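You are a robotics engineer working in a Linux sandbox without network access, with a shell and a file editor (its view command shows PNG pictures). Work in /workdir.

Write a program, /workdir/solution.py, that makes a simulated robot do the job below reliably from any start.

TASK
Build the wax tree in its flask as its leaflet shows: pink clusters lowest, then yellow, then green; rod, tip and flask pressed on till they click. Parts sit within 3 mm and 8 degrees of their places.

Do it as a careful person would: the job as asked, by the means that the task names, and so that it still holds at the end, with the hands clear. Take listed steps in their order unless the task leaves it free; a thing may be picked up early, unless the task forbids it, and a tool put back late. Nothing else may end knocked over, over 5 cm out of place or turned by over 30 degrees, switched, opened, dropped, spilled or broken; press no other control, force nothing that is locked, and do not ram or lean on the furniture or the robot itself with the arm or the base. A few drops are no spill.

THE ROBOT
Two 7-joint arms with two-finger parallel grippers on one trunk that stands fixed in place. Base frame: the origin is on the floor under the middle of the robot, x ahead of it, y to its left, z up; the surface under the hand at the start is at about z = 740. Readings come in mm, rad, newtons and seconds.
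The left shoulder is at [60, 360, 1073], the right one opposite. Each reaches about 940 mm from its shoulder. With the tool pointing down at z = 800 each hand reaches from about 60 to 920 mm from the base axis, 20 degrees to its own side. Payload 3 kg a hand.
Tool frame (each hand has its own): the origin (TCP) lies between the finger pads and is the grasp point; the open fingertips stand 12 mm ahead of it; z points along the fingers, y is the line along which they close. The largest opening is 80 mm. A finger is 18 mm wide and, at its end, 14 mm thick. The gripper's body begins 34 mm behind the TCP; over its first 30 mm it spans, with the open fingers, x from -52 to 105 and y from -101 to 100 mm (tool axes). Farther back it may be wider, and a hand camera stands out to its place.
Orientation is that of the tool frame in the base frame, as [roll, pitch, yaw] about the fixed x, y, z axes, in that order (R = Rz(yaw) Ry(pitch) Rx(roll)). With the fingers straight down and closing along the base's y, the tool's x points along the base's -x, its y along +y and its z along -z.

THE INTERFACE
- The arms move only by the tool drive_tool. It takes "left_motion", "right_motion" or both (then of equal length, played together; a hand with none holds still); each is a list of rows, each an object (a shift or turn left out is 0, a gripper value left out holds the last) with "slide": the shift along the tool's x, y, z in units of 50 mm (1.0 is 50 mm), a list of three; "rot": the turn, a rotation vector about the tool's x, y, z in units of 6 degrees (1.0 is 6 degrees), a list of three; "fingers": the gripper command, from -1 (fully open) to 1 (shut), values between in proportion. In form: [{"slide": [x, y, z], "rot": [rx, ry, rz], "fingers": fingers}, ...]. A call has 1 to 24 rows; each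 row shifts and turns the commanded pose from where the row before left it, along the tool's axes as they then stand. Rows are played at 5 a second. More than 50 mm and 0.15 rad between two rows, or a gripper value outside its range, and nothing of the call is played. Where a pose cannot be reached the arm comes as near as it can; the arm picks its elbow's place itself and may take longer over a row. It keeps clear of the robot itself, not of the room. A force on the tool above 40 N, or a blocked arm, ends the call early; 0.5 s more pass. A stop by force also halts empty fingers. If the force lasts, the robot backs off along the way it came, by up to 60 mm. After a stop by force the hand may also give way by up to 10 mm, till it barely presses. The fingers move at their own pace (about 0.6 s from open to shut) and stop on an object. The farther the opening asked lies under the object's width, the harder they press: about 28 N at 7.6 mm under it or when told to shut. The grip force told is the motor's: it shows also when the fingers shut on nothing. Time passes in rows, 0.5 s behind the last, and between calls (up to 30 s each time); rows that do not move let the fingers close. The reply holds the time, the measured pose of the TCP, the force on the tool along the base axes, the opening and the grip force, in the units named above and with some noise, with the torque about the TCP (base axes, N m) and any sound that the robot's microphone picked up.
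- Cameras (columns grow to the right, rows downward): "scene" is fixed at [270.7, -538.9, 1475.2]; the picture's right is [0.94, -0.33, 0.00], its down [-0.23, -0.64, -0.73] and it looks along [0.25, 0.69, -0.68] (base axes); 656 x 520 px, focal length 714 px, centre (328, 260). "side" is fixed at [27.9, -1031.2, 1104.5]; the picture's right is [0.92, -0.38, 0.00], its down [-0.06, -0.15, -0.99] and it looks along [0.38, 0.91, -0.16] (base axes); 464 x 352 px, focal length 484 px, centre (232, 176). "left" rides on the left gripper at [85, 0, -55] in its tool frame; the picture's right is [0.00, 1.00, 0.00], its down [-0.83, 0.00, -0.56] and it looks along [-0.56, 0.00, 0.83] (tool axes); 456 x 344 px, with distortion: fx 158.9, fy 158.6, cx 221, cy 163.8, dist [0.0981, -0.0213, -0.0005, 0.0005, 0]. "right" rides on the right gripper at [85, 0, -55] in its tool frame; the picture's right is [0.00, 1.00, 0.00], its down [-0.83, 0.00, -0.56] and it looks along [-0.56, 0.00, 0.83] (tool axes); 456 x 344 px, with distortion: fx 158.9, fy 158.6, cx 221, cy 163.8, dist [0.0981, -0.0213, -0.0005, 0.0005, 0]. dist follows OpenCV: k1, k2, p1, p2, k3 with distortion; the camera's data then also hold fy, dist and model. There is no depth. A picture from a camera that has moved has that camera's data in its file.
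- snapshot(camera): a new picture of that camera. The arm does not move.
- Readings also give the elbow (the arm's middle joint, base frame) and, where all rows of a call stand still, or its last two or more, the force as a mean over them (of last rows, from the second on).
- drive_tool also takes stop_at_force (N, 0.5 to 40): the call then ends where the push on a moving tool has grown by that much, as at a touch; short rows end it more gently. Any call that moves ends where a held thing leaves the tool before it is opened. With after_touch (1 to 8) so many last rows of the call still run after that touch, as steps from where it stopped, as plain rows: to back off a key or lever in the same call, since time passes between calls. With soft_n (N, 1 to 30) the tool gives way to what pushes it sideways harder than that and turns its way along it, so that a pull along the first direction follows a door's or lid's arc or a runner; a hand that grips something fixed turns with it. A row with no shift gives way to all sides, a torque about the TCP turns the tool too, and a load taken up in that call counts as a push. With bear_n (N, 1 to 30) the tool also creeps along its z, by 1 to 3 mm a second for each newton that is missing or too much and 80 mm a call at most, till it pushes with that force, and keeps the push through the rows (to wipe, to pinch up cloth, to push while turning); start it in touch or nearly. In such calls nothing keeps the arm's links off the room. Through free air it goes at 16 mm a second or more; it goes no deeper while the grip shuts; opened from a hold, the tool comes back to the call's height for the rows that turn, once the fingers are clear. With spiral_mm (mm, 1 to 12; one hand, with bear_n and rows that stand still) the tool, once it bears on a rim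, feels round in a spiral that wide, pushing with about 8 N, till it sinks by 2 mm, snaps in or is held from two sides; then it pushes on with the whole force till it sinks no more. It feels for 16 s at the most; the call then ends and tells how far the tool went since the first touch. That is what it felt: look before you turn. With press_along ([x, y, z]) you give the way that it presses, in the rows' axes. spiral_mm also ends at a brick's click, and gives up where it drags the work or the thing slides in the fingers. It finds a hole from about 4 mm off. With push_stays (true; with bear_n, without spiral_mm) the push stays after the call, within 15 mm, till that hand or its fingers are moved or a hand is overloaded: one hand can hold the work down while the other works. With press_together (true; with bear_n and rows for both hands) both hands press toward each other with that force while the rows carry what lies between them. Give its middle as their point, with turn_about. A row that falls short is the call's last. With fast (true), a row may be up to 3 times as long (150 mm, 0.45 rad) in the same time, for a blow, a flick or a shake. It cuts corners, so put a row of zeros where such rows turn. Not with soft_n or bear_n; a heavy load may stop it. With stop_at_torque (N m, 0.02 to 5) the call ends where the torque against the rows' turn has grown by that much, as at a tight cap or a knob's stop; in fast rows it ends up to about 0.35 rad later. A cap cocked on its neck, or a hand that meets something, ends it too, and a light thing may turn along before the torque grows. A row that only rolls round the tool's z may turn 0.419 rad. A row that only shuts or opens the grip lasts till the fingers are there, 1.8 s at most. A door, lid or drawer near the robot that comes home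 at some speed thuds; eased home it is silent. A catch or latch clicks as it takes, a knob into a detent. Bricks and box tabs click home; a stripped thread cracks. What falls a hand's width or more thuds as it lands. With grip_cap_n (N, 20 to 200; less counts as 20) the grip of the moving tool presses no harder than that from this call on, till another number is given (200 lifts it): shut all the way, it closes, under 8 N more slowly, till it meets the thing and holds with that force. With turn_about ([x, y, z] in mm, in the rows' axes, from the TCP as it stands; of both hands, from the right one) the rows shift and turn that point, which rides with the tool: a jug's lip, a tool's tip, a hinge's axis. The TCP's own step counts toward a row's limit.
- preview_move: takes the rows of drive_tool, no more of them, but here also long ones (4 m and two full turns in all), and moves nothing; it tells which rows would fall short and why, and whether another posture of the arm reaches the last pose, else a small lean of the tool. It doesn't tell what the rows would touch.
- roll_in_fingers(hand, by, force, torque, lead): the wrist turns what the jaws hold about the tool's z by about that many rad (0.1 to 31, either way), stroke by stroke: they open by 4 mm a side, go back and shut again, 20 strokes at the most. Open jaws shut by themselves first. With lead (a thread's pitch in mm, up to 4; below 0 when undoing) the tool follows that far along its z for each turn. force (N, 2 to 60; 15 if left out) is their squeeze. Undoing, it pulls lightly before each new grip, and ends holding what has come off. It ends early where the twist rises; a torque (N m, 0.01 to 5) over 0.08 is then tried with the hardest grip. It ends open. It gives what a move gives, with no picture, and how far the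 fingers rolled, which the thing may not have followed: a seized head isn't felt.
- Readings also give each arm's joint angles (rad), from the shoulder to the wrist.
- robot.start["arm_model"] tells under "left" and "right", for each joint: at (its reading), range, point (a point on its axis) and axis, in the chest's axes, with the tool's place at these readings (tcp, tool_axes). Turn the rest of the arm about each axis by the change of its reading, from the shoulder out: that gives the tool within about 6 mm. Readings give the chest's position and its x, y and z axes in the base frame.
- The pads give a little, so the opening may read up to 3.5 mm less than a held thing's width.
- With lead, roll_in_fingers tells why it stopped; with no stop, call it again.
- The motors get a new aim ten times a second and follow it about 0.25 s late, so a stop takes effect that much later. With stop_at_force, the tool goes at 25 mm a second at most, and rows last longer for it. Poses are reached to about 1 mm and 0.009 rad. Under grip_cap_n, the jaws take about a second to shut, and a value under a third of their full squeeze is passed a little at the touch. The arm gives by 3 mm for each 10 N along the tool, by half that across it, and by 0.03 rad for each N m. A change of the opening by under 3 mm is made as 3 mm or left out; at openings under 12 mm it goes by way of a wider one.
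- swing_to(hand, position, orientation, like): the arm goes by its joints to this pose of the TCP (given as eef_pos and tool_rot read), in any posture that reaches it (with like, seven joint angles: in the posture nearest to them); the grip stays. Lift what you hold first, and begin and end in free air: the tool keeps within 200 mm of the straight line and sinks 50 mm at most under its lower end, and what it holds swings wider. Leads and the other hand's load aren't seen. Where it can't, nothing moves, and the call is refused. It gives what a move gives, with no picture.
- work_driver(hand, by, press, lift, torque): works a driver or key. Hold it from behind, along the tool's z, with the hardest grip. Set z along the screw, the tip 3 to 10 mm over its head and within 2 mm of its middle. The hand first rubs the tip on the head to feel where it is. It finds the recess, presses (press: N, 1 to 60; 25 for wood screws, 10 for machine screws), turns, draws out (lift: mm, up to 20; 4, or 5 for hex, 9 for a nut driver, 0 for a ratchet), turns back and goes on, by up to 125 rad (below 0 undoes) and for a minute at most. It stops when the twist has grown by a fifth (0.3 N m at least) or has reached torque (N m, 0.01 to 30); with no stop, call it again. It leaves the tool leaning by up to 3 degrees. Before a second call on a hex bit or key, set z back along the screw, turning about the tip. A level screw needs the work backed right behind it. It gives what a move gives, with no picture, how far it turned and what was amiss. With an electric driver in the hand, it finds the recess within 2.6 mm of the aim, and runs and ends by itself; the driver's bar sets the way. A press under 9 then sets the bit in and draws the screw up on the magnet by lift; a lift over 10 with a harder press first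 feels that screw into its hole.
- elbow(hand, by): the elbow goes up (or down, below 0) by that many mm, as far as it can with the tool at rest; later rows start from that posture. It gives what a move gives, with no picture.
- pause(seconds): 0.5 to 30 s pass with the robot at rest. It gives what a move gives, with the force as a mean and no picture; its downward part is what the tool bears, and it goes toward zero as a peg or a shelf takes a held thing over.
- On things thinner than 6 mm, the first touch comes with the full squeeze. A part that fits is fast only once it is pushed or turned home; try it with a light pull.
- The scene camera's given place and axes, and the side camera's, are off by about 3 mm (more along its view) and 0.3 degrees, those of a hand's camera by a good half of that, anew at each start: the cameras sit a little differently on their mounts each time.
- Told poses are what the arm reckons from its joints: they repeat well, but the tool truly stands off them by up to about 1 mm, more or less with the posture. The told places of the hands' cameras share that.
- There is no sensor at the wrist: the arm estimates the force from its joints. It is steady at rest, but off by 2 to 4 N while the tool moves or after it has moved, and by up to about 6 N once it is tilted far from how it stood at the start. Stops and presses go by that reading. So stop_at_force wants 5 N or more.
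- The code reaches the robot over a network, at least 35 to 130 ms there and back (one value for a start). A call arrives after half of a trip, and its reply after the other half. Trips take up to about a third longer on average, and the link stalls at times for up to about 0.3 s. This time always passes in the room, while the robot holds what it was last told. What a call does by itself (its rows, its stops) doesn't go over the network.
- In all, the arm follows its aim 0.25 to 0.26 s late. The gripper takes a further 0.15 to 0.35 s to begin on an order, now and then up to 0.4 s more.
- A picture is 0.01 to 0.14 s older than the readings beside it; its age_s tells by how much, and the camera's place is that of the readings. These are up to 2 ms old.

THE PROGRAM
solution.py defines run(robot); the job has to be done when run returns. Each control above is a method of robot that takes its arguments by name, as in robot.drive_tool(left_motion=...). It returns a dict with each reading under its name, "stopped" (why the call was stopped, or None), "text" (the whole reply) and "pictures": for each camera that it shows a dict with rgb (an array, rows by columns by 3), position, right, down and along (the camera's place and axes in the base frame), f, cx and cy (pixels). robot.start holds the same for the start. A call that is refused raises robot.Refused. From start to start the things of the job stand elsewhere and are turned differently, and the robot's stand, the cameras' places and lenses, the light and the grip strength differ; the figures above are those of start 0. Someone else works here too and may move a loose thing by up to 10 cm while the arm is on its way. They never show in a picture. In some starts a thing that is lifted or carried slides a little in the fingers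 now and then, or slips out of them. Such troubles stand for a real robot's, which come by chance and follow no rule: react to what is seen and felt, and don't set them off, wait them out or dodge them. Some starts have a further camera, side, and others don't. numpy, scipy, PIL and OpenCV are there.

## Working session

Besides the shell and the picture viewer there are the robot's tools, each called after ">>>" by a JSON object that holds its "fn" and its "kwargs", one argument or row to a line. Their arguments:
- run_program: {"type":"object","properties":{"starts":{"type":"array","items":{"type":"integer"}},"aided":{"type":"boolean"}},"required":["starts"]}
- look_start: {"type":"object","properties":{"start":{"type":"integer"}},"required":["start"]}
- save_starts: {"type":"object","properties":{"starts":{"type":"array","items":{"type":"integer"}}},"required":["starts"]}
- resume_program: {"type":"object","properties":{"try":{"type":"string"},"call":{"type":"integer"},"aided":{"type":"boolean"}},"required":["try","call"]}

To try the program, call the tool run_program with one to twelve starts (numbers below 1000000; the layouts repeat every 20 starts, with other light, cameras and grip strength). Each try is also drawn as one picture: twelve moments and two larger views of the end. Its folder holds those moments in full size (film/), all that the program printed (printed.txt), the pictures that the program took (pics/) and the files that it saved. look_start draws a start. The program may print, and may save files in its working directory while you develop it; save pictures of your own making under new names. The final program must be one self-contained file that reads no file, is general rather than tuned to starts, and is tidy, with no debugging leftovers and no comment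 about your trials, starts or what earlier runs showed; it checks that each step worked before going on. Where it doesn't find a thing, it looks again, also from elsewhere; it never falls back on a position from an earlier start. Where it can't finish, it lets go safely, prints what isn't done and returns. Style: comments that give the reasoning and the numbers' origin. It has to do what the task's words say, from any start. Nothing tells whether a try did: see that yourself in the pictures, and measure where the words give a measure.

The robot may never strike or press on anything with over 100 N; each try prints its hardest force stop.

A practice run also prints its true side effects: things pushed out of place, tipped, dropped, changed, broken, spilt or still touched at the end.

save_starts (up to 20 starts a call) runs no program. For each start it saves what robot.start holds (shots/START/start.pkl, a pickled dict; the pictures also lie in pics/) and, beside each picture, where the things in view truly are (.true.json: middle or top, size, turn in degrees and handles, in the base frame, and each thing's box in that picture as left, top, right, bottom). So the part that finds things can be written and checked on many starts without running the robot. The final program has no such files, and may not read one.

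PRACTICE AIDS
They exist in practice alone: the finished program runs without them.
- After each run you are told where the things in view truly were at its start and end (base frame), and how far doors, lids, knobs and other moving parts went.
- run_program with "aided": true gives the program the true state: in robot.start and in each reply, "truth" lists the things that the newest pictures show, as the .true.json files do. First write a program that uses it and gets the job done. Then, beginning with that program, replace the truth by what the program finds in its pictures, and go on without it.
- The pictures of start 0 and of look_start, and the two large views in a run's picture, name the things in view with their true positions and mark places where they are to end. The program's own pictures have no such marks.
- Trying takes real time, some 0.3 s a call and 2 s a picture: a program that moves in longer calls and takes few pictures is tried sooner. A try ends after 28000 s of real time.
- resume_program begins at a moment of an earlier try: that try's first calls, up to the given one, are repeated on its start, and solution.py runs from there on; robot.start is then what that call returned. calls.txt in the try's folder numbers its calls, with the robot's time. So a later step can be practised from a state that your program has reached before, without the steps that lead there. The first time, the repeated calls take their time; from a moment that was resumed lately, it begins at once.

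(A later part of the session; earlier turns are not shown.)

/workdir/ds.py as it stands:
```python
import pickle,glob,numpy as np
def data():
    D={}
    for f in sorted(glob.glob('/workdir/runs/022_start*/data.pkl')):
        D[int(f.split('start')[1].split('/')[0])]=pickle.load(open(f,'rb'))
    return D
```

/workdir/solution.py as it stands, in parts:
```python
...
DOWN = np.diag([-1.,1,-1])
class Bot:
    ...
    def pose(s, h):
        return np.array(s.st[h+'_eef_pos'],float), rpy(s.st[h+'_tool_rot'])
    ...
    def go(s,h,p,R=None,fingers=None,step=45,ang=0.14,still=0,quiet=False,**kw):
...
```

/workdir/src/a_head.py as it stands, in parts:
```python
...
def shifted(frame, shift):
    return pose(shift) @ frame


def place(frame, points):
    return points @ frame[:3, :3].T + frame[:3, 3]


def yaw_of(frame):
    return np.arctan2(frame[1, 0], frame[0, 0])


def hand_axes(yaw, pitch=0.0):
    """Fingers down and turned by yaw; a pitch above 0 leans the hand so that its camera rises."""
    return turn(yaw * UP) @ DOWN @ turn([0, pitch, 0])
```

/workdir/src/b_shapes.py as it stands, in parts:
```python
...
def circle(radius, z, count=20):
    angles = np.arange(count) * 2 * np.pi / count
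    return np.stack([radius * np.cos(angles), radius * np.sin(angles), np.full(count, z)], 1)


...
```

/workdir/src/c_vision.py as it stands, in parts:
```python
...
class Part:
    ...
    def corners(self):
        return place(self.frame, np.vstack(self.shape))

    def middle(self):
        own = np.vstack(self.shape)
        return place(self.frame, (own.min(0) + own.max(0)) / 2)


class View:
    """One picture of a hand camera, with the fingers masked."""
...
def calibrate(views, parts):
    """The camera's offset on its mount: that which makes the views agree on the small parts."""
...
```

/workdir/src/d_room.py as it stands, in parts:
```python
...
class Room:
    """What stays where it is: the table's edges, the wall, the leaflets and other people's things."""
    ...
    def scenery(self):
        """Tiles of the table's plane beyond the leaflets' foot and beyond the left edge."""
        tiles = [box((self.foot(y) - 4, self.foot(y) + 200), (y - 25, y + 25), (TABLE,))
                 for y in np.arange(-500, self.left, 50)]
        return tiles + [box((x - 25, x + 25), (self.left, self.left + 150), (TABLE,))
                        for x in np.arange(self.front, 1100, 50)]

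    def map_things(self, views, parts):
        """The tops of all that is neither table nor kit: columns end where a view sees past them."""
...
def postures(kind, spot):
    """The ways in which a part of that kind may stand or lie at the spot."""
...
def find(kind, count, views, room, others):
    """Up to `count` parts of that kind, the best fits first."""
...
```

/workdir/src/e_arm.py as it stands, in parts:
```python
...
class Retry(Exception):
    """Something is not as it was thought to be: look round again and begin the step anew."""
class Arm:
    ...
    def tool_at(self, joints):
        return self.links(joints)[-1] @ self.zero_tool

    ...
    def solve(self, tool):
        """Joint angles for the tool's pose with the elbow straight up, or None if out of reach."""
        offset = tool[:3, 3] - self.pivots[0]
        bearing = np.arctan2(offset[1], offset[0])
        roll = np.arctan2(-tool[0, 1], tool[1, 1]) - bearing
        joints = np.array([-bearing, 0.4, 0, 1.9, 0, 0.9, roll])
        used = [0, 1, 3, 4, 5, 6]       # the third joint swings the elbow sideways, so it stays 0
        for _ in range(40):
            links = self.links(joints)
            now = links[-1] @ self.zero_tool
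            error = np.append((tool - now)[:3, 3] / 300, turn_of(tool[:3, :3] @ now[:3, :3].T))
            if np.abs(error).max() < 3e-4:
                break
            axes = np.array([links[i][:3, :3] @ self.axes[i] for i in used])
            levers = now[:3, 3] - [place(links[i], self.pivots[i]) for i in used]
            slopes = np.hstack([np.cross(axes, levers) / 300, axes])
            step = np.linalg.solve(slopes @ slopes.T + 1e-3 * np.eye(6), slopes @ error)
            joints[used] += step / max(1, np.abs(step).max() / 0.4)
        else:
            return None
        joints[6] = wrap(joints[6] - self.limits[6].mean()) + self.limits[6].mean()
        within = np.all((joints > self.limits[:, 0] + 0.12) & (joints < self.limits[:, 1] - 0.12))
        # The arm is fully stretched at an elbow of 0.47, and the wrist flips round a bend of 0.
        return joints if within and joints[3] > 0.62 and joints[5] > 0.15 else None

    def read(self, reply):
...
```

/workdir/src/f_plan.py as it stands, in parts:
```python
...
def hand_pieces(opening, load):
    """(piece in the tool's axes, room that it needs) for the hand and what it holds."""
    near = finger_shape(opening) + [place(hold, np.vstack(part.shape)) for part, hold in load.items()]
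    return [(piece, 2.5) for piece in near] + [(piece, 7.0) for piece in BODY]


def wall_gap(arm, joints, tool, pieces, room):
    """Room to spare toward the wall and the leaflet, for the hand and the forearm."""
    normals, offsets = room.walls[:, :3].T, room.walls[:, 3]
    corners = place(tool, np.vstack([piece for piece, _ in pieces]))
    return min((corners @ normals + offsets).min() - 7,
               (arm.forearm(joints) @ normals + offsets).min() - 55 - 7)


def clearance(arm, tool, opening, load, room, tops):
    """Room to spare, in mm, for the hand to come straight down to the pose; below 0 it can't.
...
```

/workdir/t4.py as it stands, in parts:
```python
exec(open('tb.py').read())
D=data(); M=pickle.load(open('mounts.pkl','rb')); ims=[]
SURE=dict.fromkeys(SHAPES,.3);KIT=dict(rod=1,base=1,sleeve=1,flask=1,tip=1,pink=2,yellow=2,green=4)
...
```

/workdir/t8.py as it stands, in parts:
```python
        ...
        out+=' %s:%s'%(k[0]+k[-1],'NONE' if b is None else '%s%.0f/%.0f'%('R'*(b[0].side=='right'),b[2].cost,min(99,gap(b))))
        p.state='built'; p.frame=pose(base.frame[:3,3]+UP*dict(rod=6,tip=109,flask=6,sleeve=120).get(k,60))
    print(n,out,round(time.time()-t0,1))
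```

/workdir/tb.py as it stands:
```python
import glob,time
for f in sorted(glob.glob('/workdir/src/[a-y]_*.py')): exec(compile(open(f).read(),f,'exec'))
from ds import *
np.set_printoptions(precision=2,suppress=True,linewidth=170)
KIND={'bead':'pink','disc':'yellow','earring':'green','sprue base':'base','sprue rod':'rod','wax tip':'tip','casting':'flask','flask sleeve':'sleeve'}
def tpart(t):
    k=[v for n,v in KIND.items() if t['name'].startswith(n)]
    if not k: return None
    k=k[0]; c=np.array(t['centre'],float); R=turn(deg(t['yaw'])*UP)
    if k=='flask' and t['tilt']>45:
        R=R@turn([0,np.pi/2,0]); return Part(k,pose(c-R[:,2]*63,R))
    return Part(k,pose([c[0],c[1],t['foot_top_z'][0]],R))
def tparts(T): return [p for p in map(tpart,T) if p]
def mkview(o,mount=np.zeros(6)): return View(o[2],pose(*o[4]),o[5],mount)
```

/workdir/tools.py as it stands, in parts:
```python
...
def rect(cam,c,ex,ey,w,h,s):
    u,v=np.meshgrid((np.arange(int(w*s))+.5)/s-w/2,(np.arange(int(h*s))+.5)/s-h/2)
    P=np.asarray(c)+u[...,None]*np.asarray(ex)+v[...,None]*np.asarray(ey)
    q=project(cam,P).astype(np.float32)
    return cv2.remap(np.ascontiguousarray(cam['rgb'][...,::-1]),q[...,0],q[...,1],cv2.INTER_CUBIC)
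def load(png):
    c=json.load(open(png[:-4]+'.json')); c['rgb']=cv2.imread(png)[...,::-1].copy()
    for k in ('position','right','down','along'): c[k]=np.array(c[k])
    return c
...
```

View /workdir/v/a.png

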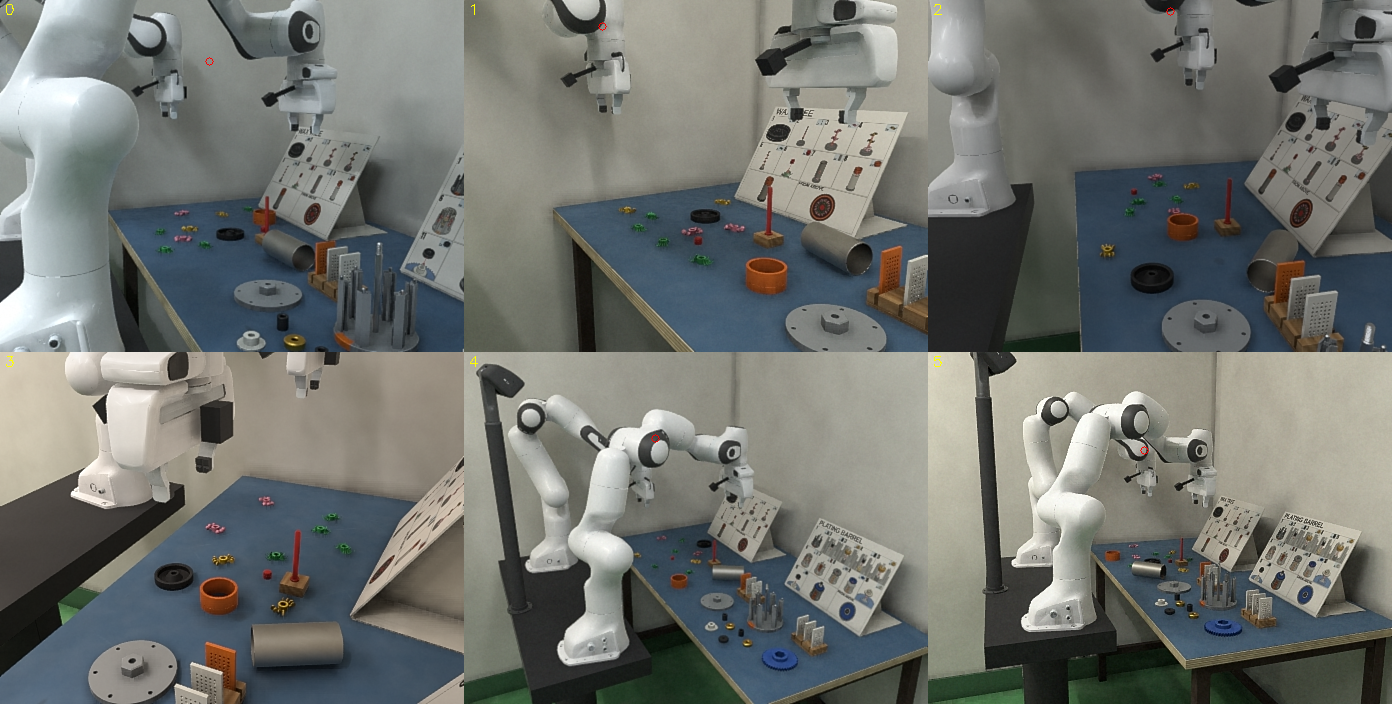

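```bash
cd /workdir && python3 - <<'E'
s=open('/workdir/src/e_arm.py').read()
s=s.replace("""        # The arm is fully stretched at an elbow of 0.47, and the wrist flips round a bend of 0.
        return joints if within and joints[3] > 0.62 and joints[5] > 0.15 else None""","""        # The arm is fully stretched at an elbow of 0.47; with the forearm rolled far it moves badly.
        return joints if within and joints[3] > 0.58 and abs(joints[4]) < 1.5 else None""")
open('/workdir/src/e_arm.py','w').write(s)
s=open('t8.py').read()
s=s.replace("        p.state='built'","""        if b is None:
            print('   ',k,p.middle(),np.degrees(yaw_of(p.frame)).round(),sorted([(round(gap(o),1),o[0].side[0],round(c)) for c,o in opts if gap(o)>-1e9],reverse=True)[:5],'unblock by',[q.kind for q in P if q is not p and any(clearance(o[0],o[2].tool,o[2].opening,{},room,np.vstack([room.things]+[x.corners() for x in P if x is not p and x is not q and not(q.state==x.state=='built')]))>0 for c,o in opts) and (q.state=='loose' or q.kind=='rod')])
        p.state='built'""")
open('t8.py','w').write(s)
E
python3 t8.py
```

```text
[ 731.55  379.69 1046.46] [[ 580.29  390.   1212.62]
 [ 596.9   467.58 1222.87]]
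0  rd:0/99 pk:0/27 pk:3/9 yw:0/23 yw:0/18 gn:0/22 gn:0/13 gn:0/42 gn:22/40 tp:0/16 fk:32/44 se:0/17 0.2
1  rd:0/99 pk:0/19 pk:3/29 yw:0/20 yw:2/18 gn:0/42 gn:0/42 gn:0/42 gn:2/13 tp:0/44 fk:R60/29 se:0/29 0.3
2  rd:0/99 pk:0/18 pk:0/8 yw:0/24 yw:0/26 gn:0/42 gn:0/42 gn:0/42 gn:0/42 tp:0/44 fk:32/19 se:0/61 0.2
3  rd:0/99 pk:0/42 pk:0/42 yw:2/26 yw:6/4 gn:0/42 gn:0/42 gn:0/42 gn:0/22 tp:0/10 fk:60/11 se:0/61 0.2
4  rd:0/99 pk:3/42 pk:23/12 yw:0/42 yw:2/13 gn:0/42 gn:0/42 gn:0/17 gn:0/42 tp:0/44 fk:32/36 se:0/61 0.2
5  rd:0/99 pk:0/13 pk:3/35 yw:0/19 yw:0/34 gn:0/17 gn:0/42 gn:2/42 gn:4/15 tp:0/8 fk:30/22 se:23/55 0.3
6  rd:0/99 pk:0/15 pk:0/25 yw:0/42 yw:0/8 gn:0/42 gn:0/27 gn:0/42 gn:4/2 tp:0/44 fk:R60/11 se:0/24 0.3
    tip [631.    68.   746.15] -11.0 [(np.float64(-0.3), 'r', 53), (np.float64(-0.3), 'l', 23), (np.float64(-0.6), 'r', 53), (np.float64(-0.6), 'l', 23), (np.float64(-0.9), 'r', 30)] unblock by ['flask']
7  rd:0/99 pk:3/17 pk:3/8 yw:0/25 yw:2/12 gn:0/42 gn:2/11 gn:4/19 gn:25/31 tp:NONE fk:29/8 se:0/15 7.3
8  rd:0/99 pk:0/17 pk:23/37 yw:0/12 yw:0/10 gn:0/42 gn:0/42 gn:4/11 gn:25/18 tp:0/8 fk:29/19 se:0/61 0.4
    tip [656.    13.   746.15] -133.0 [(np.float64(-0.5), 'r', 56), (np.float64(-0.5), 'r', 56), (np.float64(-0.5), 'l', 26), (np.float64(-0.5), 'l', 26), (np.float64(-1.3), 'r', 56)] unblock by ['flask']
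9  rd:0/99 pk:0/19 pk:3/14 yw:0/42 yw:0/42 gn:0/42 gn:0/30 gn:0/42 gn:4/20 tp:NONE fk:32/23 se:0/61 6.5
10  rd:0/99 pk:0/20 pk:3/18 yw:0/42 yw:2/17 gn:0/42 gn:0/42 gn:0/4 gn:22/39 tp:0/44 fk:30/12 se:0/41 0.3
    yellow [653.    9.  745.5] -169.0 [(np.float64(-1.2), 'l', 25), (np.float64(-1.6), 'l', 27), (np.float64(-4.0), 'r', 36), (np.float64(-4.0), 'l', 6), (np.float64(-7.3), 'r', 55)] unblock by ['flask']
    flask [638. 179. 770.] 65.0 [(np.float64(-0.5), 'l', 63), (np.float64(-2.9), 'r', 60), (np.float64(-2.9), 'l', 30), (np.float64(-6.2), 'r', 90), (np.float64(-6.2), 'r', 90)] unblock by ['rod']
11  rd:0/99 pk:0/25 pk:22/10 yw:2/1 yw:NONE gn:0/42 gn:0/42 gn:4/23 gn:22/39 tp:23/9 fk:NONE se:0/42 3.8
12  rd:0/99 pk:0/14 pk:3/15 yw:0/42 yw:0/26 gn:0/25 gn:0/42 gn:0/42 gn:0/42 tp:0/44 fk:32/41 se:0/61 0.2
    pink [859.    31.   745.73] 4.0 [(np.float64(-1.6), 'l', 27)] unblock by []
13  rd:0/99 pk:25/13 pk:NONE yw:0/10 yw:23/5 gn:0/12 gn:0/42 gn:0/42 gn:25/14 tp:0/14 fk:32/11 se:0/61 6.3
    flask [739. 110. 770.] -99.0 [(np.float64(-3.6), 'r', 62), (np.float64(-3.6), 'l', 32), (np.float64(-5.8), 'r', 60), (np.float64(-5.8), 'l', 30), (np.float64(-7.0), 'l', 63)] unblock by []
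14  rd:0/99 pk:0/13 pk:0/42 yw:0/28 yw:0/8 gn:0/21 gn:0/17 gn:0/24 gn:4/13 tp:0/11 fk:NONE se:0/61 1.2
15  rd:0/99 pk:0/42 pk:0/42 yw:0/42 yw:2/17 gn:0/32 gn:0/8 gn:4/16 gn:0/5 tp:0/22 fk:32/44 se:0/20 0.3
    flask [ 740. -134.  770.] 65.0 [(np.float64(-7.9), 'r', 90), (np.float64(-13.1), 'r', 60), (np.float64(-13.7), 'r', 62), (np.float64(-14.4), 'r', 93)] unblock by []
16  rd:0/99 pk:0/26 pk:3/14 yw:0/42 yw:0/17 gn:0/18 gn:0/42 gn:0/17 gn:25/6 tp:0/10 fk:NONE se:0/61 1.7
17  rd:0/99 pk:0/24 pk:22/39 yw:0/16 yw:0/9 gn:0/42 gn:0/14 gn:0/42 gn:4/12 tp:23/22 fk:32/6 se:0/13 0.3
    yellow [530.  509.  745.5] 41.0 [(np.float64(-3.6), 'l', 24), (np.float64(-20.9), 'l', 22), (np.float64(-22.3), 'l', 23), (np.float64(-22.5), 'l', 25), (np.float64(-22.9), 'l', 22)] unblock by []
18  rd:0/99 pk:22/40 pk:22/39 yw:0/42 yw:NONE gn:0/42 gn:0/42 gn:0/9 gn:22/39 tp:0/44 fk:R63/5 se:0/28 4.2
19  rd:0/99 pk:0/17 pk:0/42 yw:0/33 yw:0/17 gn:0/10 gn:0/42 gn:0/42 gn:0/42 tp:0/44 fk:30/10 se:0/61 0.2
```

```bash
cd /workdir && cat > src/g_bench.py <<'E'


# ----------------------------------------------------------------------------------------- bench
KIT = {'rod': 1, 'base': 1, 'sleeve': 1, 'flask': 1, 'pink': 2, 'tip': 1, 'yellow': 2, 'green': 4}
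PARKED = {'left': pose([330, 330, 1120], DOWN), 'right': pose([300, -480, 1120], DOWN)}
MIDDLE = {'left': pose([450, 150, 1080], DOWN), 'right': pose([450, -200, 1080], DOWN)}
# Two rows of views, from over the leaflet's top (1005) and no nearer the wall than the shoulder.
SURVEY = ([pose([420, y, 1045], hand_axes(0, deg(20))) for y in (340, 120, -100)]
          + [pose([620, y, 1035], hand_axes(0, deg(10))) for y in (-80, 130, 340)])
TOUCH = 8.0     # N: the least force stop that the arm's own estimate doesn't set off


class Bench:
    """The two arms and what they know of the table: looking, moving about, taking and leaving."""

    def __init__(self, robot):
        self.robot = robot
        self.left, self.right = Arm(robot, 'left'), Arm(robot, 'right')
        self.room, self.parts = None, []

    def of(self, kind=None, state=None):
        return [part for part in self.parts if kind in (None, part.kind) and state in (None, part.state)]

    def tops(self, without=()):
        """Points on everything that stands on the table."""
        return np.vstack([self.room.things] + [part.corners() for part in self.parts
                                               if part not in without and part.state != 'held'])

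    # -- moving about

    def lowest(self, arm, tool):
        pieces = hand_pieces(80, arm.load)
        return place(tool, np.vstack([piece for piece, _ in pieces]))[:, 2].min()

    def ceiling(self):
        """The height above which all is free, save the leaflet and the wall."""
        if not self.parts:
            return TABLE + 200
        tops = self.tops()
        return max(tops[tops[:, 1] > self.room.left - KIT_WIDTH, 2].max(), TABLE + 120) + 12

    def hover(self, arm, tool):
        """The pose straight over this one at which hand and load clear everything."""
        return shifted(tool, max(0, self.ceiling() + 20 - self.lowest(arm, tool)) * UP)

    def rise(self, arm):
        target = self.hover(arm, arm.tool)
        if target[2, 3] > arm.tool[2, 3] + 3:
            arm.go(target, 30, within=8)

    def way_is_free(self, arm, postures):
        pieces, ceiling = hand_pieces(80, arm.load), self.ceiling()
        for start, end in zip(postures, postures[1:]):
            for joints in np.linspace(start, end, 16)[1:-1]:
                tool = arm.tool_at(joints)
                if self.lowest(arm, tool) < ceiling or (
                        self.room and wall_gap(arm, joints, tool, pieces, self.room) < 0):
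                    return False
        return True

    def travel(self, arm, tool):
        """Goes up, across, and to rest over the pose. The other arm is put out of the way first."""
        other = self.right if arm is self.left else self.left
        if np.linalg.norm((other.tool - PARKED[other.side])[:3, 3]) > 50 and tool is not PARKED[arm.side]:
            self.travel(other, PARKED[other.side])
        self.rise(arm)
        target = self.hover(arm, tool)
        goal = arm.solve(target)
        if goal is None:
            raise Retry(f'the {arm.side} hand cannot get over its aim')
        way = [goal]
        if not self.way_is_free(arm, [arm.joints, goal]):       # turn the hand in mid-air instead
            middle = arm.solve(MIDDLE[arm.side])[:6]
            way = [np.append(middle, arm.joints[6]), np.append(middle, goal[6]), goal]
        for joints in way:
            arm.swing(joints)
        arm.go(target)

    # -- looking

    def look(self, arm):
        picture = self.robot.snapshot(camera=arm.side)['pictures'][arm.side]
        view = View(picture, arm.tool, arm.opening, arm.mount)
        view.scenery = self.room.scenery() if self.room else []
        return view

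    def views(self, tools):
        views = []
        for tool in tools:
            self.travel(self.left, tool)
            views.append(self.look(self.left))
        return views

    def find_kit(self, views):
        parts = []
        for kind, count in KIT.items():
            parts += find(kind, count, views, self.room, parts)
        return parts

    def prepare(self):
        """Maps the room, finds the kit and learns how the left camera sits."""
        views = self.views(SURVEY)
        self.room = Room(views)
        for view in views:
            view.scenery = self.room.scenery()
        self.parts = self.find_kit(views)
        small = np.array([part.middle() for part in self.parts if part.kind in CLUSTERS])
        spot = np.clip(np.median(small, axis=0), [self.room.front + 120, 100, 0],
                       [self.room.foot(200) - 130, self.room.left - 230, TABLE])
        close = self.views([pose(spot, hand_axes(yaw)) for yaw in deg([60, -30, -120])])
        self.left.mount = calibrate(views + close, self.parts)
        self.parts = self.find_kit(views + close)
        self.room.map_things(views + close, self.parts)
E
cat > src/z_dev.py <<'E'


import pickle, time
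LOG = []
_look = Bench.look
def look(self, arm):
    v = _look(self, arm); LOG.append((arm.side, v.picture, arm.tool.copy(), arm.opening, arm.mount.copy())); return v
Bench.look = look
_swing = Arm.swing
def swing(self, joints):
    t = self.time; _swing(self, joints)
    print('swing', self.side, np.round(self.joints - joints, 2), np.round((self.tool - self.tool_at(joints))[:3, 3], 1), round(self.time - t, 1))
Arm.swing = swing
_read = Arm.read
def read(self, reply):
    self.time = reply['time']
    if reply['stopped']: print('STOP', reply['stopped'])
    return _read(self, reply)
Arm.read = read
def run(robot):
    b = Bench(robot)
    try: b.prepare()
    finally: pickle.dump((LOG, b.left.mount), open('data.pkl', 'wb'))
    print(b.left.mount.round(3), [p.kind for p in b.parts], b.left.time)
E
cat > mk.sh <<'E'
#!/bin/sh
# mk.sh [dev]: builds solution.py from src
cd /workdir; cat src/[a-y]_*.py > solution.py; [ "$1" = dev ] && cat src/z_dev.py >> solution.py; python3 -m py_compile solution.py
E
chmod +x mk.sh; ./mk.sh dev
```

```text
(no output)
```

>>> {"fn": "run_program", "kwargs": {
  "starts": [131]
}}

```text
start 131: the program ran to its end; ended at 35 s after 29 calls; force stops 0; side effects: none; picture: runs/024_start131/film.png
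truly, at the start (base frame, mm): sprue base middle [531.0, 119.0, 748.0], turned -96.0 degrees; bead cluster middle [383.0, 354.0, 746.0], turned -180.0 degrees; bead cluster middle [329.0, 227.0, 746.0], turned -106.0 degrees; disc cluster middle [448.0, 121.0, 746.0], turned 143.0 degrees; disc cluster middle [653.0, 9.0, 746.0], turned -169.0 degrees; earring cluster middle [480.0, -1.0, 746.0], turned 68.0 degrees; earring cluster middle [342.0, 149.0, 746.0], turned -74.0 degrees; earring cluster middle [305.0, 317.0, 746.0], turned 144.0 degrees; earring cluster middle [418.0, 247.0, 746.0], turned 52.0 degrees; flask sleeve middle [636.0, -136.0, 757.0], turned -105.0 degrees; sprue rod middle [555.0, 20.0, 805.0], turned -90.0 degrees; wax tip middle [554.0, 206.0, 747.0], turned -161.0 degrees; casting flask middle [638.0, 179.0, 770.0], turned 65.0 degrees; hatch panel middle [540.0, -263.0, 786.0], turned 180.0 degrees; barrel panel middle [540.0, -305.0, 786.0], turned 0.0 degrees; barrel panel middle [540.0, -343.0, 786.0], turned 0.0 degrees
truly, at the end (base frame, mm): sprue base middle [531.0, 119.0, 748.0], turned -96.0 degrees; bead cluster middle [383.0, 354.0, 746.0], turned -180.0 degrees; bead cluster middle [329.0, 227.0, 746.0], turned -106.0 degrees; disc cluster middle [448.0, 121.0, 746.0], turned 143.0 degrees; disc cluster middle [653.0, 9.0, 746.0], turned -169.0 degrees; earring cluster middle [480.0, -1.0, 746.0], turned 68.0 degrees; earring cluster middle [342.0, 149.0, 746.0], turned -74.0 degrees; earring cluster middle [305.0, 317.0, 746.0], turned 144.0 degrees; earring cluster middle [418.0, 247.0, 746.0], turned 52.0 degrees; flask sleeve middle [636.0, -136.0, 757.0], turned -105.0 degrees; sprue rod middle [555.0, 20.0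, 805.0], turned -90.0 degrees; wax tip middle [554.0, 206.0, 747.0], turned -161.0 degrees; casting flask middle [638.0, 179.0, 770.0], turned 65.0 degrees; bearing bush middle [308.0, -425.0, 748.0], turned -90.0 degrees; contact ring middle [365.0, -454.0, 746.0], turned -90.0 degrees; shaft spacer middle [375.0, -398.0, 751.0], turned -90.0 degrees
swing right [ 0.02 -0.   -0.02  0.   -0.01 -0.    0.01] [-0.5 -0.5 -0.1] 2.9
swing left [-0.04 -0.    0.04  0.    0.01 -0.   -0.01] [-0.1 -0.1 -0.1] 5.2
swing left [-0.03  0.    0.03 -0.    0.   -0.   -0.  ] [ 0.4 -0.9 -0.1] 1.7
swing left [-0.04  0.    0.04 -0.   -0.02  0.    0.01] [-0.3 -0.3  0.1] 1.8
swing left [ 0.02 -0.   -0.03  0.    0.01  0.   -0.01] [-0.1  0.3 -0.5] 1.9
swing left [ 0.05 -0.   -0.05  0.    0.01 -0.   -0.01] [0.3 0.6 0.6] 2.0
swing left [-0.01 -0.    0.   -0.    0.    0.01 -0.  ] [-0.9  1.6  0.4] 1.5
swing left [ 0.01  0.   -0.    0.    0.   -0.   -0.  ] [0.2 0.1 0. ] 5.3
swing left [ 0.  0. -0.  0.  0. -0.  0.] [-0.1 -0.   0. ] 3.1
swing left [ 0.03 -0.   -0.03 -0.   -0.01  0.    0.01] [ 0.3 -0.1  0.1] 3.0
[ 1.307e+00  4.700e-01 -9.770e-01  1.000e-03 -2.000e-03  2.000e-03] ['rod', 'base', 'sleeve', 'flask', 'pink', 'pink', 'tip', 'yellow', 'yellow', 'green', 'green', 'green', 'green'] 34.5
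```

```bash
cd /workdir
cat > t9.py <<'E'
exec(open('tb.py').read())
D=data(); M=pickle.load(open('mounts.pkl','rb')); out={}; ims=[]
for s,d in D.items():
    V=[mkview(o,M[s]) for o in d[:6]]; room=Room(V)
    for v in V: v.scenery=room.scenery()
    b=Bench.__new__(Bench); b.room=room; parts=b.find_kit(V); room.map_things(V,parts)
    out[s%20]=room.__dict__
    if s%20 in (7,9,11,13,14,16):
        from tools import rect
        rod=parts[0].middle(); c=np.array([rod[0]+40,rod[1]+20,740])
        free=np.median([rect(v.picture,c,[0,-1,0],[-1,0,0],700,400,.7) for v in V[3:]],0).astype(np.uint8)
        px=lambda p:(int((c[1]-p[1]+350)*.7),int((c[0]-p[0]+200)*.7))
        cv2.line(free,px([room.foot(-400),-400]),px([room.foot(500),500]),(0,0,255))
        for p in room.things:
            cv2.circle(free,px(p),1,(255,min(255,(p[2]-740)*2),0))
        for p in parts:
            for q in p.corners()[::3]: cv2.circle(free,px(q),0,(0,255,0))
        cv2.putText(free,str(s%20),(4,14),0,.5,(0,255,255)); ims.append(free)
pickle.dump(out,open('rooms.pkl','wb'))
cv2.imwrite('v/a.png',np.vstack([np.hstack(ims[:3]),np.hstack(ims[3:])]))
E
python3 t9.py
```

```text
(no output)
```

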